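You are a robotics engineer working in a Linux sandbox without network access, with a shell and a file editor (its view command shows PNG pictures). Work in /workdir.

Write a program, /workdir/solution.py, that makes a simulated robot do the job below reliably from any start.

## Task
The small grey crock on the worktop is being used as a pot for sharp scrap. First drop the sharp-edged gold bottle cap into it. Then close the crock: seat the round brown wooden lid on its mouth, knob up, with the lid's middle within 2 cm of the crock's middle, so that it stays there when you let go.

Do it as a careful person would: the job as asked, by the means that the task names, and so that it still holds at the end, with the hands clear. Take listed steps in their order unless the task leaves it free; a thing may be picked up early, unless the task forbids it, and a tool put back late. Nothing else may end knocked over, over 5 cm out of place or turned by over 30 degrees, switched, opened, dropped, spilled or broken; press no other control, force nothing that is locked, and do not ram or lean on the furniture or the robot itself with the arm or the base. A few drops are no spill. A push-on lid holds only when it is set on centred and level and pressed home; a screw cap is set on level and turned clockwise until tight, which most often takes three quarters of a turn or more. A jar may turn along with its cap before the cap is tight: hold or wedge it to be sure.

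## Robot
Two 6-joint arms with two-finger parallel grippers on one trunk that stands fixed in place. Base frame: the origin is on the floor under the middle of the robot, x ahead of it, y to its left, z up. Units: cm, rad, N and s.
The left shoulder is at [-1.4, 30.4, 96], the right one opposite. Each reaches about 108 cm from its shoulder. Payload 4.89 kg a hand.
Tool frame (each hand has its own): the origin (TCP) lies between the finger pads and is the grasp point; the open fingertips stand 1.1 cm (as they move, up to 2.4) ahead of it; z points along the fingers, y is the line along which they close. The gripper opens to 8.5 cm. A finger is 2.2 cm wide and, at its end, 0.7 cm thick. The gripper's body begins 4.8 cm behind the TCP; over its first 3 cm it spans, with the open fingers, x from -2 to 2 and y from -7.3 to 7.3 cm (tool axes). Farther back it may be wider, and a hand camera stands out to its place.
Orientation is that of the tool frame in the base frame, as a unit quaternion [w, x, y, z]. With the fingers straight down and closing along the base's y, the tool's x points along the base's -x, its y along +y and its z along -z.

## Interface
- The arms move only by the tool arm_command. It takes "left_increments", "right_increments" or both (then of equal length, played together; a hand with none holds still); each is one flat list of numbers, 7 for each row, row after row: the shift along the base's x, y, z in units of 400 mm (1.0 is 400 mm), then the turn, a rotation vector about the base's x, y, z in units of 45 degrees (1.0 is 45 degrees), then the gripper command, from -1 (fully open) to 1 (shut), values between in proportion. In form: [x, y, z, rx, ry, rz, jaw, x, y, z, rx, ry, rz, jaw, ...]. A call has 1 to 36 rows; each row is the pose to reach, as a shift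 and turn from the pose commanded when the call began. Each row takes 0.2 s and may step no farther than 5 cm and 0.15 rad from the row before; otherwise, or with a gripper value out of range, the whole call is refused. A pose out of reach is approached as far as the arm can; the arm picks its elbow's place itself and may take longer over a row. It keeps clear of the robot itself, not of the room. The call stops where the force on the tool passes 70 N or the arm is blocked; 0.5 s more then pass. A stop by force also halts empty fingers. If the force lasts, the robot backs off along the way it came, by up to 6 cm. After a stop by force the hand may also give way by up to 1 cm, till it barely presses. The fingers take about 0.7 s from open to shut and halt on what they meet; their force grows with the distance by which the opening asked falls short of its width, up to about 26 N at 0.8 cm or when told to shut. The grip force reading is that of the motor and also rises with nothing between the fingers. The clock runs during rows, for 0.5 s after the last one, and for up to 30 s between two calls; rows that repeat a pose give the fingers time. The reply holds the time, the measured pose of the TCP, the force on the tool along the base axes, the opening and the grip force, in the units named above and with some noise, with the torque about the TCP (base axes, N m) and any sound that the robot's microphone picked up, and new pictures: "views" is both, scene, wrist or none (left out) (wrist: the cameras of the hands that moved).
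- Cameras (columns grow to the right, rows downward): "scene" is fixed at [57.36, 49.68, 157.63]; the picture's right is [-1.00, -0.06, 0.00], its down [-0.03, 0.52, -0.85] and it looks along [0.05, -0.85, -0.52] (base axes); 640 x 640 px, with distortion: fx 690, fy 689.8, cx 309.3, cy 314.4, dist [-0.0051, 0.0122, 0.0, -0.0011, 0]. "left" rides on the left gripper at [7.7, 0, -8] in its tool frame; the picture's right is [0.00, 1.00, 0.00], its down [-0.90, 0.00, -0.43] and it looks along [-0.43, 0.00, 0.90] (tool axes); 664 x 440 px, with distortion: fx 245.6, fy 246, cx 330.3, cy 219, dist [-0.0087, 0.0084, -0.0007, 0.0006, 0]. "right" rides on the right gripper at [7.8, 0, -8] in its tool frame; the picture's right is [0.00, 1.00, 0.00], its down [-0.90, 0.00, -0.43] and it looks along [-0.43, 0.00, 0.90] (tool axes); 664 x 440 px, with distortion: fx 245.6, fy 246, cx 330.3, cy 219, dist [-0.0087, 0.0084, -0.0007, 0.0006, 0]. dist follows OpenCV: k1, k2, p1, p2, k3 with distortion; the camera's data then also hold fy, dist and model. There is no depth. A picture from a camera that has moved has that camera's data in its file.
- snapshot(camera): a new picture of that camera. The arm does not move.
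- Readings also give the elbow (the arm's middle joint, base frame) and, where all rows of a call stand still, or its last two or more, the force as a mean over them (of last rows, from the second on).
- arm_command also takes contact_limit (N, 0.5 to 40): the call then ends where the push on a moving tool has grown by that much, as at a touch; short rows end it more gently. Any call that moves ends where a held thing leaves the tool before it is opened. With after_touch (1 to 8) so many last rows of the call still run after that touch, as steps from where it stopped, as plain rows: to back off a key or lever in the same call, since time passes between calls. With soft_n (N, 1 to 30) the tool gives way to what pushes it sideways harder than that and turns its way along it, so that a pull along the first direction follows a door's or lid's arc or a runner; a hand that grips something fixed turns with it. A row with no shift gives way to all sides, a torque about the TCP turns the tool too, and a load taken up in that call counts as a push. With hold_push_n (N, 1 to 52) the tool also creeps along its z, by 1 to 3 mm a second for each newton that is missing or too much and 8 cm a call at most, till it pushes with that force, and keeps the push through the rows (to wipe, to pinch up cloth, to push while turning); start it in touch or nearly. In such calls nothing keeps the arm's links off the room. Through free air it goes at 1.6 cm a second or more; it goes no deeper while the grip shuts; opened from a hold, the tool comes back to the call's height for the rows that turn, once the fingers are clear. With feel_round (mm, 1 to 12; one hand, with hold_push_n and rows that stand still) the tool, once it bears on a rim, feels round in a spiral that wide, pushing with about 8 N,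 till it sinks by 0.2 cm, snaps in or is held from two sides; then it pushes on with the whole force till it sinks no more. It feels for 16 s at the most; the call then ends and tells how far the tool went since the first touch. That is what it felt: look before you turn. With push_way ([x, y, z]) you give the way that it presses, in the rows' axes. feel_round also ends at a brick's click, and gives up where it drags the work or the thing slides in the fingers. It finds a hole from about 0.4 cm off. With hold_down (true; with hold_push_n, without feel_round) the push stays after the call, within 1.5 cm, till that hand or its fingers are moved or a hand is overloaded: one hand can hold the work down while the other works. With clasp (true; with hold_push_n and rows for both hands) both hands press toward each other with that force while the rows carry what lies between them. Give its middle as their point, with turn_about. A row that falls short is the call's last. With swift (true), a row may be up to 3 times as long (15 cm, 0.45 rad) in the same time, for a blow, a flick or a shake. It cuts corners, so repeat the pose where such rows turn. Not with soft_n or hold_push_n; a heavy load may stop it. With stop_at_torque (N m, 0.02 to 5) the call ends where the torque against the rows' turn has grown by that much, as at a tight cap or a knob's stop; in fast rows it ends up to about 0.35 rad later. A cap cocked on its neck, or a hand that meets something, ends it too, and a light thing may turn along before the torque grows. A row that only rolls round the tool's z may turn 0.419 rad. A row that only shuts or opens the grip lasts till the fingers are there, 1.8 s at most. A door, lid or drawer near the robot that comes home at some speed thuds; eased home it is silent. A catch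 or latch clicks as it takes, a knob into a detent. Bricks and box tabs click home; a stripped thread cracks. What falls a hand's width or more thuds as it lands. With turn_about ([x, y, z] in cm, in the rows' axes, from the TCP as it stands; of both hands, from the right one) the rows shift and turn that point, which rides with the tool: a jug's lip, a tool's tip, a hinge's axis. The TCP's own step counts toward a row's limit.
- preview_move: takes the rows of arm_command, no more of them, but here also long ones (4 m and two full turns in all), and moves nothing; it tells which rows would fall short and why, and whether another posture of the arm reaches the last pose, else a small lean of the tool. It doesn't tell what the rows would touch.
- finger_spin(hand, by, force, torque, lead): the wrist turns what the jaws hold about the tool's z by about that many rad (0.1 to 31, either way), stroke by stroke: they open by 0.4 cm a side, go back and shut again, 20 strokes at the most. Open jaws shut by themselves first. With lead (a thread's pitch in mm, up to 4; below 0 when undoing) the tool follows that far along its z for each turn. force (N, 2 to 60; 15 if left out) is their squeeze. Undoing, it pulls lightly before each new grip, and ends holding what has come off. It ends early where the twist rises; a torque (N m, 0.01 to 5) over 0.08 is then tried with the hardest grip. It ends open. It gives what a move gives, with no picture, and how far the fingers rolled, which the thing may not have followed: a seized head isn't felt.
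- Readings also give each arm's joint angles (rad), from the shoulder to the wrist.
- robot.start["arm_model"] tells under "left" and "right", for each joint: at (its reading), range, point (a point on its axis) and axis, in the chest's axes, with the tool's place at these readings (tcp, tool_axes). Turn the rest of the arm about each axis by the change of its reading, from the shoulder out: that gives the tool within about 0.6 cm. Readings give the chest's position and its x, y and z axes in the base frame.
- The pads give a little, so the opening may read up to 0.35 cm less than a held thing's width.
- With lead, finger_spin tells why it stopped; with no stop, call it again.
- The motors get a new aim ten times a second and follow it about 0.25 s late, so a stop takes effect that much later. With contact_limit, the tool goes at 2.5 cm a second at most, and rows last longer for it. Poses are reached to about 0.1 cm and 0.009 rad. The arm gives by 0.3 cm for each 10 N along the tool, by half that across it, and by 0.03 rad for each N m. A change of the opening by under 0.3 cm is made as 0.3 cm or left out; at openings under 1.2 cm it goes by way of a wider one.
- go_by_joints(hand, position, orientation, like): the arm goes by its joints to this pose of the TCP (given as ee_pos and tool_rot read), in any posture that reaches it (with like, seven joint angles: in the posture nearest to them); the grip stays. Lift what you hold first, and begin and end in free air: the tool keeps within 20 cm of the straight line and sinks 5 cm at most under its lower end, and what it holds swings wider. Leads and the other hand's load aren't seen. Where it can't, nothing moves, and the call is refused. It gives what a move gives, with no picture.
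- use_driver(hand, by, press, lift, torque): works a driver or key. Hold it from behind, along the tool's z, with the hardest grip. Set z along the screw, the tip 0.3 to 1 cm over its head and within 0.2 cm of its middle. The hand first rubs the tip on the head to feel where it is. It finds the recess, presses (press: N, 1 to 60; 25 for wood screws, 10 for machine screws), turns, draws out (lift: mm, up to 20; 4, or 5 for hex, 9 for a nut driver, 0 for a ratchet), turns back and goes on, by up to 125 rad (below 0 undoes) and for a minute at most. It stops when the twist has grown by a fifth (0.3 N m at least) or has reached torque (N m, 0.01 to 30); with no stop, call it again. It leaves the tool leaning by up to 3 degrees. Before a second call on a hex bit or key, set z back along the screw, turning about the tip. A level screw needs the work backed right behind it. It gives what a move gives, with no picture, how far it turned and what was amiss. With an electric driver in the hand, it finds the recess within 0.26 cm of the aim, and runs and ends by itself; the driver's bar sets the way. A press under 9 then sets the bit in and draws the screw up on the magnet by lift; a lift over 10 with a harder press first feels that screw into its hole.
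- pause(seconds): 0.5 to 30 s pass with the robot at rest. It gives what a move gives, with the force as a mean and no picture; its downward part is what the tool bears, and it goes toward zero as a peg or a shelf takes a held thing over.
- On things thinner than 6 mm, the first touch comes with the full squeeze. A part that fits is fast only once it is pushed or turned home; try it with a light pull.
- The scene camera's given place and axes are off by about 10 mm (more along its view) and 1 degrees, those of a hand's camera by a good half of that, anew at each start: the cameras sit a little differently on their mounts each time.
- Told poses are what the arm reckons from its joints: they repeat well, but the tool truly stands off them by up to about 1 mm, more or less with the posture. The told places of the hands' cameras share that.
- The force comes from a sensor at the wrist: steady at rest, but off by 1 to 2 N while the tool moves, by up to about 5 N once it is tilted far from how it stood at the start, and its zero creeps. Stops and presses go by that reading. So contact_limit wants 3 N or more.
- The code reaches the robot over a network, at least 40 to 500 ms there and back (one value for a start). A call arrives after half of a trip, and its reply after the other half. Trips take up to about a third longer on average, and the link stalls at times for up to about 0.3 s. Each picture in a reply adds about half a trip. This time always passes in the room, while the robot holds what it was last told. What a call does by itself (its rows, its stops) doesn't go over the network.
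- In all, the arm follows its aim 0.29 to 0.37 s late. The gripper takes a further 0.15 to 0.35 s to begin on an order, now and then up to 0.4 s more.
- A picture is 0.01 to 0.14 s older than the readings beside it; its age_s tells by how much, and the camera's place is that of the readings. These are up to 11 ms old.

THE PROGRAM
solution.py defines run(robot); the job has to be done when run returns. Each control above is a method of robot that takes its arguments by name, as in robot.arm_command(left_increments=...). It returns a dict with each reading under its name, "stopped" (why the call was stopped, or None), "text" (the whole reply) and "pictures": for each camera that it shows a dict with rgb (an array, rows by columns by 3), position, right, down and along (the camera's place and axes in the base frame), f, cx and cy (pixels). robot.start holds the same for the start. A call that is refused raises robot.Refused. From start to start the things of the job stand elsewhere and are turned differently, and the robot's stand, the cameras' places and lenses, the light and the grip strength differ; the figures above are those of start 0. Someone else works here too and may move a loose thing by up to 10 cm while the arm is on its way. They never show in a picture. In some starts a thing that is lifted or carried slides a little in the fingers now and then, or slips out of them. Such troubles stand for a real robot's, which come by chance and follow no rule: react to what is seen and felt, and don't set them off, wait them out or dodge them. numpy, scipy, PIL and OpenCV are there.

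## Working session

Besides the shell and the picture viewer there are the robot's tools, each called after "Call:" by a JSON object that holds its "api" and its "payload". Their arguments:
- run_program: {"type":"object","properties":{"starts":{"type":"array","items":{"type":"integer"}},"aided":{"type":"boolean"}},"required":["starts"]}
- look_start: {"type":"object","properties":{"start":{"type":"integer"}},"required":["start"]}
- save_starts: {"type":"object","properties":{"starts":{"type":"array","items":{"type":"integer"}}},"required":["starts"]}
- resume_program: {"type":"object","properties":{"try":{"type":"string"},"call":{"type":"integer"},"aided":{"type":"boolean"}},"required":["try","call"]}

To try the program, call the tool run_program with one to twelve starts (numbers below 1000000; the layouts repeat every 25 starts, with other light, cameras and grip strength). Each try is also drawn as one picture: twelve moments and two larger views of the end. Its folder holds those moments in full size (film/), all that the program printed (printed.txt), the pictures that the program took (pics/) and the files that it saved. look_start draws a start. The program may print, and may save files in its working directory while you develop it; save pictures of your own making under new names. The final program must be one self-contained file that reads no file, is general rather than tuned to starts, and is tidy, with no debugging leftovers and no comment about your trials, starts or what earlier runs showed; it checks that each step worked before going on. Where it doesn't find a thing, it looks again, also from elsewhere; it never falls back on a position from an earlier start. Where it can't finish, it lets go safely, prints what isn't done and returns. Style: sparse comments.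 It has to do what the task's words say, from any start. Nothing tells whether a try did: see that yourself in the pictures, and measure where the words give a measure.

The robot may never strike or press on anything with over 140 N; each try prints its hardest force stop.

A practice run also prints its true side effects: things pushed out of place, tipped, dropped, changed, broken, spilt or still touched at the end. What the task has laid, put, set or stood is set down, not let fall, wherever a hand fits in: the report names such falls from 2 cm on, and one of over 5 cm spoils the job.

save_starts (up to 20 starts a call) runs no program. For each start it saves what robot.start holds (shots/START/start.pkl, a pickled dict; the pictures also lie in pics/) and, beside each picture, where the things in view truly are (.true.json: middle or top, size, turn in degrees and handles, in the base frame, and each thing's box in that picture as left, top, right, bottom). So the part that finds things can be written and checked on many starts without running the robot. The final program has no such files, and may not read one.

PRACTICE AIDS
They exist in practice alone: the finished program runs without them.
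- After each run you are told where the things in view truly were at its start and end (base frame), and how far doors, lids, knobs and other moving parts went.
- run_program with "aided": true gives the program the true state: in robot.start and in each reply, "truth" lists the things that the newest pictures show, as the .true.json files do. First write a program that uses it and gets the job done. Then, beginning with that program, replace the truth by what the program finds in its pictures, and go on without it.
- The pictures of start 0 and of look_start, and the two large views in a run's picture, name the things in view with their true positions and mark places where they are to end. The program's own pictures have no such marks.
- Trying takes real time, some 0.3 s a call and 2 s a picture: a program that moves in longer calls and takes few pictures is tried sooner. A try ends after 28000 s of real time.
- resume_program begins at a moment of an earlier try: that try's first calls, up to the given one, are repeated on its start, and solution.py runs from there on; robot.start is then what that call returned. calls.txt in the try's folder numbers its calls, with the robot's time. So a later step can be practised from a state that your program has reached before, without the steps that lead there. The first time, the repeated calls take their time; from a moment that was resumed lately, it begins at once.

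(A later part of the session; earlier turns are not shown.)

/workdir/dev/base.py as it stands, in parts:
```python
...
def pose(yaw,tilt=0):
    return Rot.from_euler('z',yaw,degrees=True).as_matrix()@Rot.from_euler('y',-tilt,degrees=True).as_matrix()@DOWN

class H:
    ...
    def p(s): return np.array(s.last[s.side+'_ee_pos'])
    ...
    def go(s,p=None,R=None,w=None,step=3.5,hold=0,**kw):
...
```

```bash
cd /workdir/runs/009_start18; head -12 printed.txt | cut -c1-150; python3 -c "
from PIL import Image
import glob
f=sorted(glob.glob('pics/*_right.png'));print(f)
g=sorted(glob.glob('pics/*_scene.png'));print(g)
W=Image.new('RGB',(1328,1320))
for i,n in enumerate([-10,-8,-7,-6]):
    W.paste(Image.open(f[n]),(i%2*664,i//2*440))
W.paste(Image.open(g[-6]).crop((0,200,640,640)),(0,880))
W.paste(Image.open(f[-3]),(664,880))
W.save('/workdir/v.png')"
```

```text
go [ 63.71 -35.67  97.02] -> [ 63.73 -35.54  96.79] rot err 0.0304 F [-0.2, -0.4, 0.0] open 2.05 0.0  16.5
     cap [ 63.6 -35.7  90.3] 0
go [ 53.  -35.7  97. ] -> [ 60.1  -35.38  96.8 ] rot err 0.0328 F [0.7, 0.4, 0.4] open 0.0 29.4  17.8
go [ 53.  -35.7  91.7] -> [ 58.55 -35.23  95.71] rot err 0.0686 F [0.1, 0.4, 0.4] open 0.0 29.2  18.9
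go [ 60.  -35.7  91.7] -> [ 59.85 -35.6   92.36] rot err 0.002 F [-0.2, 0.3, 0.9] open 0.0 29.2 stopped in row 17 (right hand): the force on the tool 
edge 61.03671604628777
go [ 58.85 -35.6   92.36] -> [ 58.81 -35.61  92.39] rot err 0.002 F [0.6, -0.1, 0.2] open 0.0 29.2  24.2
go [ 58.81 -35.61  96.39] -> [ 58.78 -35.57  96.36] rot err 0.0 F [-0.2, 0.0, -0.7] open 0.0 29.3  25.4
go [ 66.6 -35.7  96. ] -> [ 66.6  -35.72  95.98] rot err 0.0045 F [-0.2, 0.1, -0.1] open 1.87 0.0  26.9
     cap [ 63.6 -35.7  90.3] 0
go [ 66.6  -35.7   92.58] -> [ 66.6  -35.74  92.57] rot err 0.0028 F [0.4, 0.3, 0.4] open 1.87 0.0  28.1
go [ 63.84 -35.7   92.58] -> [ 63.85 -35.66  92.61] rot err 0.0 F [0.6, -0.2, -0.5] open 1.87 0.0  30.2
['pics/008_right.png', 'pics/016_right.png', 'pics/020_right.png', 'pics/021_right.png', 'pics/025_right.png', 'pics/026_right.png', 'pics/028_right.png', 'pics/029_right.png', 'pics/030_right.png', 'pics/031_right.png']
['pics/025_scene.png', 'pics/026_scene.png', 'pics/028_scene.png', 'pics/029_scene.png', 'pics/030_scene.png', 'pics/031_scene.png']
```

View /workdir/v.png

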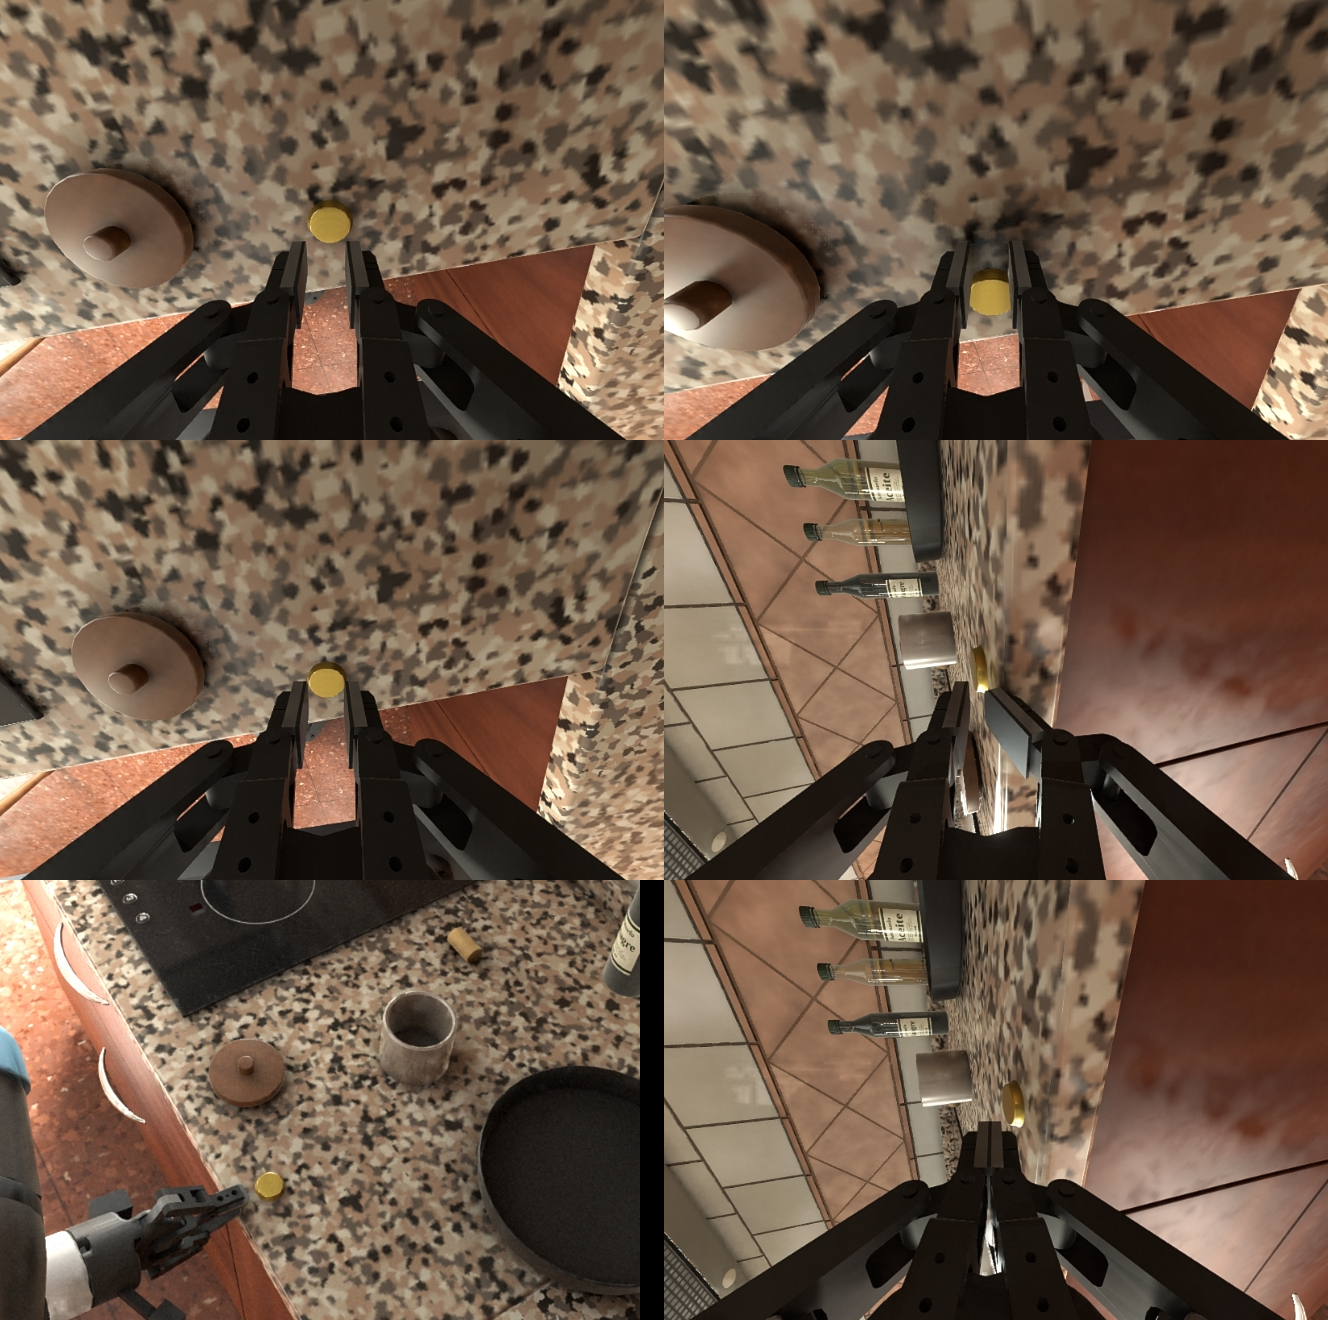

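```bash
cd /workdir; cat dev/base.py > solution.py; cat >> solution.py <<'E'
def run(robot):
    T={}
    def upd(L):
        for t in L['truth']:
            T[t['name']]=np.array(t['centre']);T[t['name']+'t']=t.get('tilt')
        print('     cap',T.get('crown cap'),T.get('crown capt'),'|',h.p,L['right_force'],L['right_opening'],L['right_gripper_force'],(L['stopped'] or '')[:50])
    h=H(robot,'right')
    upd(h.go(h.p+[0,0,4],pose(0),w=2,views='wrist'))
    cap=T['crown cap'];y=cap[1]
    h.go([54,y,97],w=0)
    for depth in [0.1,0.25,0.5,1.0]:
        h.go([55.5,y,92.4-depth])
        L=h.go([60,y,92.4-depth],step=0.25,contact_limit=4)
        e=h.p[0]+1.1;print('edge',depth,e,h.p,L['right_force'])
        h.go(h.p+[-1,0,0])
    h.go(h.p+[0,0,4])
    upd(h.go([cap[0]+3,y,96],w=1.9,views='wrist'))
    h.go([cap[0]+3,y,92.58])
    upd(h.go([e+1.5+1.0+1.1,y,92.58],step=0.5,views='wrist'))
    upd(h.go([e+0.6+1.0+1.1,y,92.58],step=0.2,views='wrist'))
    h.go(h.p+[0.5,0,0])
    upd(h.go(h.p+[0,0,6],views='wrist'))
    cap=T['crown cap']
    h.go([e-2,cap[1],100],pose(90),w=2.6)
    R=Rot.from_euler('y',-75,degrees=True).as_matrix()@pose(90)
    h.go([e-4.5,cap[1],99],R)
    tip=R[:,2]*2.42
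    P=np.array([e-0.15,cap[1],90.1])
    upd(h.go(P-tip-[2.2,0,0],step=2,views='both'))
    upd(h.go(P-tip+[1,0,0],step=0.3,contact_limit=4,views='both'))
    h.go(h.p-[0.2,0,0])
    upd(h.go(w=0,hold=4,views='both'))
    upd(h.go(h.p+[0,0,2.5],step=0.5,views='both'))
    upd(h.go(h.p+[4,0,3],Rot.from_euler('y',-50,degrees=True).as_matrix()@pose(90),views='both'))
    upd(h.go(h.p+[6,0,6],Rot.from_euler('y',-10,degrees=True).as_matrix()@pose(90),views='both'))
E
```

```text
(no output)
```

Call:
{"api": "resume_program", "payload": {"try": "004_start18", "call": 5, "aided": true}}

```text
start 18: the program ran to its end; ended at 73 s after 30 calls; force stops 0; side effects: crown is still touched; picture: runs/010_start18/film.png
truly, at the start (base frame, cm): crown cap middle [63.6, -35.7, 90.3], turned -42.0 degrees; salt crock middle [83.7, -29.7, 93.5], turned -68.0 degrees; salt crock lid middle [66.1, -22.4, 91.5], turned 127.0 degrees; hob four zone key middle [65.9, 5.0, 90.6], slid to -0.0 (shut 0.0, open 0.2); hob three zone key middle [65.9, 9.0, 90.6], slid to -0.0 (shut 0.0, open 0.2); hob two zone key middle [65.9, 13.0, 90.6], slid to -0.0 (shut 0.0, open 0.2); hob one zone key middle [65.9, 17.0, 90.6], slid to -0.0 (shut 0.0, open 0.2); hob plus key middle [65.9, 23.0, 90.6], slid to -0.0 (shut 0.0, open 0.2); hob minus key middle [65.9, 27.0, 90.6], slid to -0.0 (shut 0.0, open 0.2); hob power key middle [65.9, 31.0, 90.6], slid to -0.0 (shut 0.0, open 0.2); chamois cloth middle [46.7, -80.0, 91.6], its own corners [[50.5, -74.6, 90.3], [46.7, -82.6, 90.3], [50.1, -86.5, 92.9], [40.8, -70.4, 90.5]], 42% lying open
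truly, at the end (base frame, cm): crown cap middle [65.9, -35.7, 99.4], turned -76.0 degrees; salt crock middle [83.7, -29.7, 93.5], turned -68.0 degrees; salt crock lid middle [66.1, -22.4, 91.5], turned 127.0 degrees; hob four zone key middle [65.9, 5.0, 90.6], slid to -0.0 (shut 0.0, open 0.2); black cake tin middle [90.0, -52.0, 92.0], turned 180.0 degrees; hob three zone key middle [65.9, 9.0, 90.6], slid to -0.0 (shut 0.0, open 0.2); hob two zone key middle [65.9, 13.0, 90.6], slid to -0.0 (shut 0.0, open 0.2); hob one zone key middle [65.9, 17.0, 90.6], slid to -0.0 (shut 0.0, open 0.2); hob plus key middle [65.9, 23.0, 90.6], slid to -0.0 (shut 0.0, open 0.2); cork middle [98.0, -20.1, 91.2], turned 180.0 degrees; hob minus key middle [65.9, 27.0, 90.6], slid to -0.0 (shut 0.0, open 0.2); hob power key middle [65.9, 31.0, 90.6], slid to -0.0 (shut 0.0, open 0.2)
truly, parts that move: hob four zone key slides from 0 (shut) to 2 (open) mm: -0 at the start, -0 to -0 on the way, -0 at the end; hob three zone key slides from 0 (shut) to 2 (open) mm: -0 at the start, -0 to -0 on the way, -0 at the end; hob two zone key slides from 0 (shut) to 2 (open) mm: -0 at the start, -0 to -0 on the way, -0 at the end; hob one zone key slides from 0 (shut) to 2 (open) mm: -0 at the start, -0 to -0 on the way, -0 at the end; hob plus key slides from 0 (shut) to 2 (open) mm: -0 at the start, -0 to -0 on the way, -0 at the end; hob minus key slides from 0 (shut) to 2 (open) mm: -0 at the start, -0 to -0 on the way, -0 at the end; hob power key slides from 0 (shut) to 2 (open) mm: -0 at the start, -0 to -0 on the way, -0 at the end; narrow corner cupboard door turns from 0 (shut) to 90 (open) degrees: 0 at the start, 0 to 0 on the way, 0 at the end
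     cap [ 63.6 -35.7  90.3] 0 | [ 63.7  -35.65  97.05] [-0.4, 0.3, -0.5] 2.05 0.0 
edge 0.1 57.72 [ 56.62 -35.71  92.36] [0.0, 0.5, 0.1]
edge 0.25 57.480000000000004 [ 56.38 -35.7   92.1 ] [-0.8, 0.4, 0.1]
edge 0.5 57.47 [ 56.37 -35.67  91.91] [-1.1, 0.4, -0.1]
edge 1.0 57.5 [ 56.4  -35.68  91.39] [-1.3, 0.2, -0.7]
     cap [ 63.6 -35.7  90.3] 0 | [ 66.64 -35.67  96.  ] [-0.7, 0.0, 0.0] 1.87 0.1 
     cap [ 58.9 -35.7  90.3] 0 | [ 61.08 -35.71  92.55] [0.7, 0.1, 0.4] 1.87 0.1 
     cap [ 58.2 -35.7  90.3] 0 | [ 60.29 -35.7   92.65] [0.4, 0.0, 0.0] 1.87 0.1 
     cap [ 58.1 -35.7  90.3] 0 | [ 60.75 -35.65  98.68] [0.2, 0.0, -0.4] 1.87 0.0 
     cap [ 58.1 -35.7  90.3] 0 | [ 52.99 -35.61  91.69] [-0.2, 0.5, 2.1] 2.59 0.0 
     cap [ 58.1 -35.7  90.3] 0 | [ 55.58 -35.72  90.81] [-0.4, 0.5, 1.9] 2.59 0.1 stopped in row 11 (right hand): the force on the t
     cap [ 58.1 -35.7  90.4] 4 | [ 55.27 -35.73  90.97] [-2.7, 0.4, 6.4] 0.68 38.2 
     cap [ 58.2 -35.7  92.5] 15 | [ 55.4  -35.73  93.31] [-0.1, 1.1, 1.8] 0.61 37.2 
     cap [ 61.7 -35.7  94.4] 40 | [ 59.46 -35.74  96.31] [-0.2, 0.1, 1.2] 0.61 37.4 
     cap [ 65.9 -35.7  99.5] 79 | [ 65.34 -35.76 102.38] [0.0, 0.1, 0.1] 0.61 37.3
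```

```bash
cd /workdir; cat > dev/ik.py <<'E'
import numpy as np,pickle,glob
from scipy.spatial.transform import Rotation as Rot
def quat(q): return Rot.from_quat([q[1],q[2],q[3],q[0]]).as_matrix()
def ik(side,p,R):
    s=1 if side=='right' else -1
    b=np.array([6,-42*s,96.]);z=R[:,2]
    W=p-24.2*z-b
    psi=np.arctan2(W[1],W[0])-s*np.arcsin(13.4/np.hypot(*W[:2]))
    a=np.array([np.cos(psi),np.sin(psi),0]);n=np.array([-a[1],a[0],0])
    j=np.cross(z,n);j/=np.linalg.norm(j)
    w=W-10*j;r,h=w@a,w[2];D=np.hypot(r,h)
    q3=np.arccos((D*D-42.5**2-39.2**2)/(2*42.5*39.2))
    q2=np.arctan2(r,h)-np.arctan2(39.2*np.sin(q3),42.5+39.2*np.cos(q3))
    q4=q2+q3+np.arctan2(j[2],j@a)
    q5=np.arccos(s*z@n)
    q6=s*np.arctan2(-R[:,1]@j,-R[:,0]@j)
    return np.round([s*psi,q2,q3,q4,q5,q6],3),np.round([r,h],1)
for f in sorted(glob.glob('runs/003*/rep*.pkl'))[3:]+sorted(glob.glob('runs/010*/rep*.pkl'))[5:]+['shots/2/start.pkl']:
    L=pickle.load(open(f,'rb'));side='left' if 'shots' in f else 'right'
    print(*ik(side,np.array(L[side+'_ee_pos']),quat(L[side+'_tool_rot'])),L[side+'_joint angles'])
print(pickle.load(open(sorted(glob.glob('runs/010*/rep*.pkl'))[5],'rb'))['text'][-900:])
E
python3 dev/ik.py
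```

```text
[-0.024  0.353  1.313  1.662  1.568  1.422] [53.7 36.2] [-0.024, 0.353, 0.0, 1.312, 1.663, 1.567, -1.422]
[0.022 0.332 1.46  2.12  1.691 2.791] [52.1 31.6] [0.021, 0.332, 0.0, 1.461, 2.121, 1.689, -2.793]
[-0.073  0.64   1.171  2.23   1.687  2.892] [63.4 24.8] [-0.073, 0.639, 0.0, 1.173, 2.232, 1.688, -2.892]
[0.132 0.726 1.092 2.209 1.77  2.701] [66.2 22.2] [0.133, 0.726, 0.0, 1.093, 2.21, 1.77, -2.702]
[-0.309  0.803  2.671  4.766  1.279  1.652] [17.8 -7.5] [-0.309, 0.805, 0.0, 2.67, 4.768, 1.279, -1.651]
[-0.279  0.803  2.593  4.69   1.307  1.643] [20.7 -8.4] [-0.281, 0.801, 0.0, 2.594, 4.688, 1.306, -1.644]
[-0.285  0.808  2.601  4.71   1.301  1.644] [20.4 -8.5] [-0.284, 0.808, 0.0, 2.601, 4.709, 1.3, -1.644]
[-0.282  0.693  2.619  4.605  1.305  1.644] [20.5 -5.9] [-0.283, 0.693, 0.0, 2.62, 4.606, 1.304, -1.644]
[-0.212  0.147  2.455  3.457  1.407  1.709] [26.4  8.4] [-0.211, 0.147, 0.0, 2.456, 3.459, 1.407, -1.709]
[-0.131  0.168  1.752  2.096  1.549  1.704] [43.9 28.5] [-0.131, 0.169, 0.0, 1.754, 2.098, 1.548, -1.703]
[-0.698 -0.358  1.598  1.24   1.571  0.698] [22.2 52.5] [-0.698, -0.356, 0.0, 1.597, 1.239, 1.571, -0.698]
9.3
left_ee_pos: [47.26, 4.27, 116.09]
left_tool_rot: [0.0, 0.0, 1.0, 0.0]
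left_force: [0.0, 0.1, 0.1]
left_moment: [-0.02, -0.01, -0.01]
left_opening: 8.53
left_gripper_force: 0.1
left_joint angles: [0.499, 0.12, 0.0, 1.396, 1.517, 1.571, 0.497]
left_elbow: [10.2, 38.9, 138.21]
right_ee_pos: [52.99, -35.61, 91.69]
right_tool_rot: [0.428, -0.56, 0.564, -0.43]
right_force: [-0.2, 0.5, 2.1]
right_moment: [-0.03, 0.31, -0.12]
right_opening: 2.59
right_gripper_force: 0.0
right_joint angles: [-0.309, 0.805, 0.0, 2.67, 4.768, 1.279, -1.651]
right_elbow: [35.43, -50.58, 125.52]
right hand out of reach, approached as far as the arm can: row 5 (row 5: joint 4 at its end (1 is at the shoulder); short by 1.0 cm and 0.0 rad)
right joints allow a turn about the tool's z of: [4.712, -1.396]
chest position: [0.0, 0.01, 96.01]
chest axes: [[1.0, 0.0, -0.0001], [0.0, 1.0, 0.0001], [0.0001, -0.0001, 1.0]]
```

```bash
cd /workdir; cat > dev/data.py <<'E'
import numpy as np,pickle,glob,json
NAMES={'crown cap':'cap','salt crock':'crock','salt crock lid':'lid','cork':'cork'}
def starts(cams=('scene',)):
    for f in sorted(glob.glob('/workdir/shots/*/start.pkl'),key=lambda f:int(f.split('/')[-2])):
        d=pickle.load(open(f,'rb'));T={}
        for c in ['scene','left','right']:
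            for t in json.load(open(f.replace('start.pkl',f'pics/000_{c}.true.json')))['things']:
                if t['name'] in NAMES:T[NAMES[t['name']]]=np.array(t['centre'])
        for c in cams: yield int(f.split('/')[-2]),c,d,T
E
python3 - <<'E'
import sys;sys.path.insert(0,'/workdir/dev')
from data import *
from PIL import Image
import cv2
W=Image.new('RGB',(20*80,6*80))
for s,c,d,T in starts():
    th={t['name']:t for t in json.load(open(f'/workdir/shots/{s}/pics/000_scene.true.json'))['things']}
    im=Image.fromarray(d['pictures']['scene']['rgb'])
    for k,n in enumerate(['crown cap','salt crock lid','salt crock']):
        if n in th and 'box' in th[n]:
            b=th[n]['box'];cx,cy=(b[0]+b[2])/2,(b[1]+b[3])/2;r=max(b[2]-b[0],b[3]-b[1])*0.75
            W.paste(im.crop((int(cx-r),int(cy-r),int(cx+r),int(cy+r))).resize((80,80),Image.BICUBIC),(s%20*80,(k*2+s//20)*80))
W.save('/workdir/v.png')
E
```

```text
(no output)
```

View /workdir/v.png

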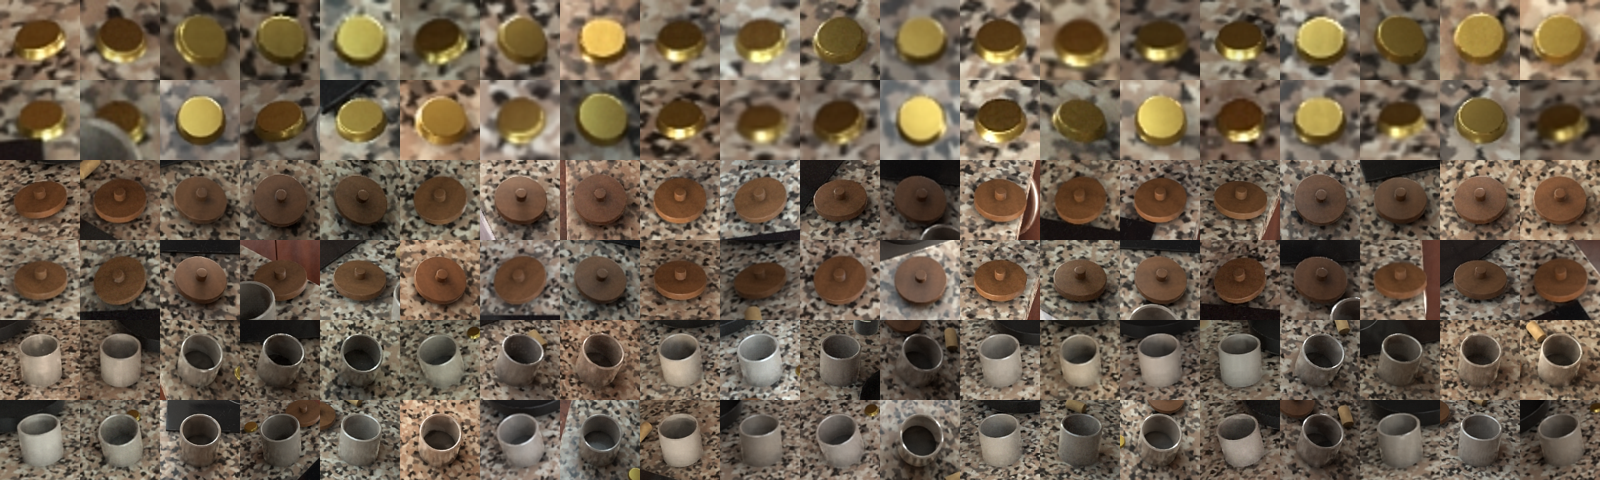

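```bash
cd /workdir && ls && ls runs dev && cat dev/base.py && cat dev/ik.py && cat dev/data.py
```

```text
dev
m0.png
m1.png
m2.png
pics
runs
shots
solution.py
start0
tab.py
v.png
dev:
base.py
data.py
ik.py
kin.py

runs:
003_start1
004_start18
005_start18
006_start18
007_start1
007_start13
008_start10
008_start14
008_start16
008_start26
008_start38
008_start4
008_start43
008_start7
009_start18
010_start18
import numpy as np, pickle
from scipy.spatial.transform import Rotation as Rot

def quat(q): return Rot.from_quat([q[1],q[2],q[3],q[0]]).as_matrix()
DOWN=np.diag([-1.,1,-1])
def pose(yaw,tilt=0):
    return Rot.from_euler('z',yaw,degrees=True).as_matrix()@Rot.from_euler('y',-tilt,degrees=True).as_matrix()@DOWN

class H:
    def __init__(s,robot,side):
        s.r=robot;s.side=side;s.last=robot.start;s.w=8.5;s.n=0;s.v=0
    @property
    def p(s): return np.array(s.last[s.side+'_ee_pos'])
    @property
    def R(s): return quat(s.last[s.side+'_tool_rot'])
    def go(s,p=None,R=None,w=None,step=3.5,hold=0,**kw):
        p=s.p if p is None else np.array(p,float); R=s.R if R is None else R
        if w is not None: s.w=w
        d=p-s.p; rv=Rot.from_matrix(R@s.R.T).as_rotvec()
        n=max(1,int(np.ceil(max(np.linalg.norm(d)/step,np.linalg.norm(rv)/0.12))))
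        rows=[]
        for i in list(range(1,n+1))+[n]*hold:
            rows+=[*(d*i/n/40),*(rv*i/n/(np.pi/4)),1-2*s.w/8.5]
        s.last=s.r.arm_command(**{s.side+'_increments':[float(v) for v in rows]},**kw)
        L=s.last
        s.v and print('go',np.round(p,2),'->',s.p,'rot err',np.round(np.linalg.norm(Rot.from_matrix(R@s.R.T).as_rotvec()),4),'F',L[s.side+'_force'],'open',L[s.side+'_opening'],L[s.side+'_gripper_force'],(L['stopped'] or '')[:60],L['clock'])
        if L.get('pictures'):
            pickle.dump(L,open(f'rep{s.n:02d}.pkl','wb'));s.n+=1
        return L


import numpy as np,pickle,glob
from scipy.spatial.transform import Rotation as Rot
def quat(q): return Rot.from_quat([q[1],q[2],q[3],q[0]]).as_matrix()
def ik(side,p,R):
    s=1 if side=='right' else -1
    b=np.array([6,-42*s,96.]);z=R[:,2]
    W=p-24.2*z-b
    psi=np.arctan2(W[1],W[0])-s*np.arcsin(13.4/np.hypot(*W[:2]))
    a=np.array([np.cos(psi),np.sin(psi),0]);n=np.array([-a[1],a[0],0])
    j=np.cross(z,n);j/=np.linalg.norm(j)
    w=W-10*j;r,h=w@a,w[2];D=np.hypot(r,h)
    q3=np.arccos((D*D-42.5**2-39.2**2)/(2*42.5*39.2))
    q2=np.arctan2(r,h)-np.arctan2(39.2*np.sin(q3),42.5+39.2*np.cos(q3))
    q4=q2+q3+np.arctan2(j[2],j@a)
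    q5=np.arccos(s*z@n)
    q6=s*np.arctan2(-R[:,1]@j,-R[:,0]@j)
    return np.round([s*psi,q2,q3,q4,q5,q6],3),np.round([r,h],1)
for f in sorted(glob.glob('runs/003*/rep*.pkl'))[3:]+sorted(glob.glob('runs/010*/rep*.pkl'))[5:]+['shots/2/start.pkl']:
    L=pickle.load(open(f,'rb'));side='left' if 'shots' in f else 'right'
    print(*ik(side,np.array(L[side+'_ee_pos']),quat(L[side+'_tool_rot'])),L[side+'_joint angles'])
print(pickle.load(open(sorted(glob.glob('runs/010*/rep*.pkl'))[5],'rb'))['text'][-900:])
import numpy as np,pickle,glob,json
NAMES={'crown cap':'cap','salt crock':'crock','salt crock lid':'lid','cork':'cork'}
def starts(cams=('scene',)):
    for f in sorted(glob.glob('/workdir/shots/*/start.pkl'),key=lambda f:int(f.split('/')[-2])):
        d=pickle.load(open(f,'rb'));T={}
        for c in ['scene','left','right']:
            for t in json.load(open(f.replace('start.pkl',f'pics/000_{c}.true.json')))['things']:
                if t['name'] in NAMES:T[NAMES[t['name']]]=np.array(t['centre'])
        for c in cams: yield int(f.split('/')[-2]),c,d,T
```

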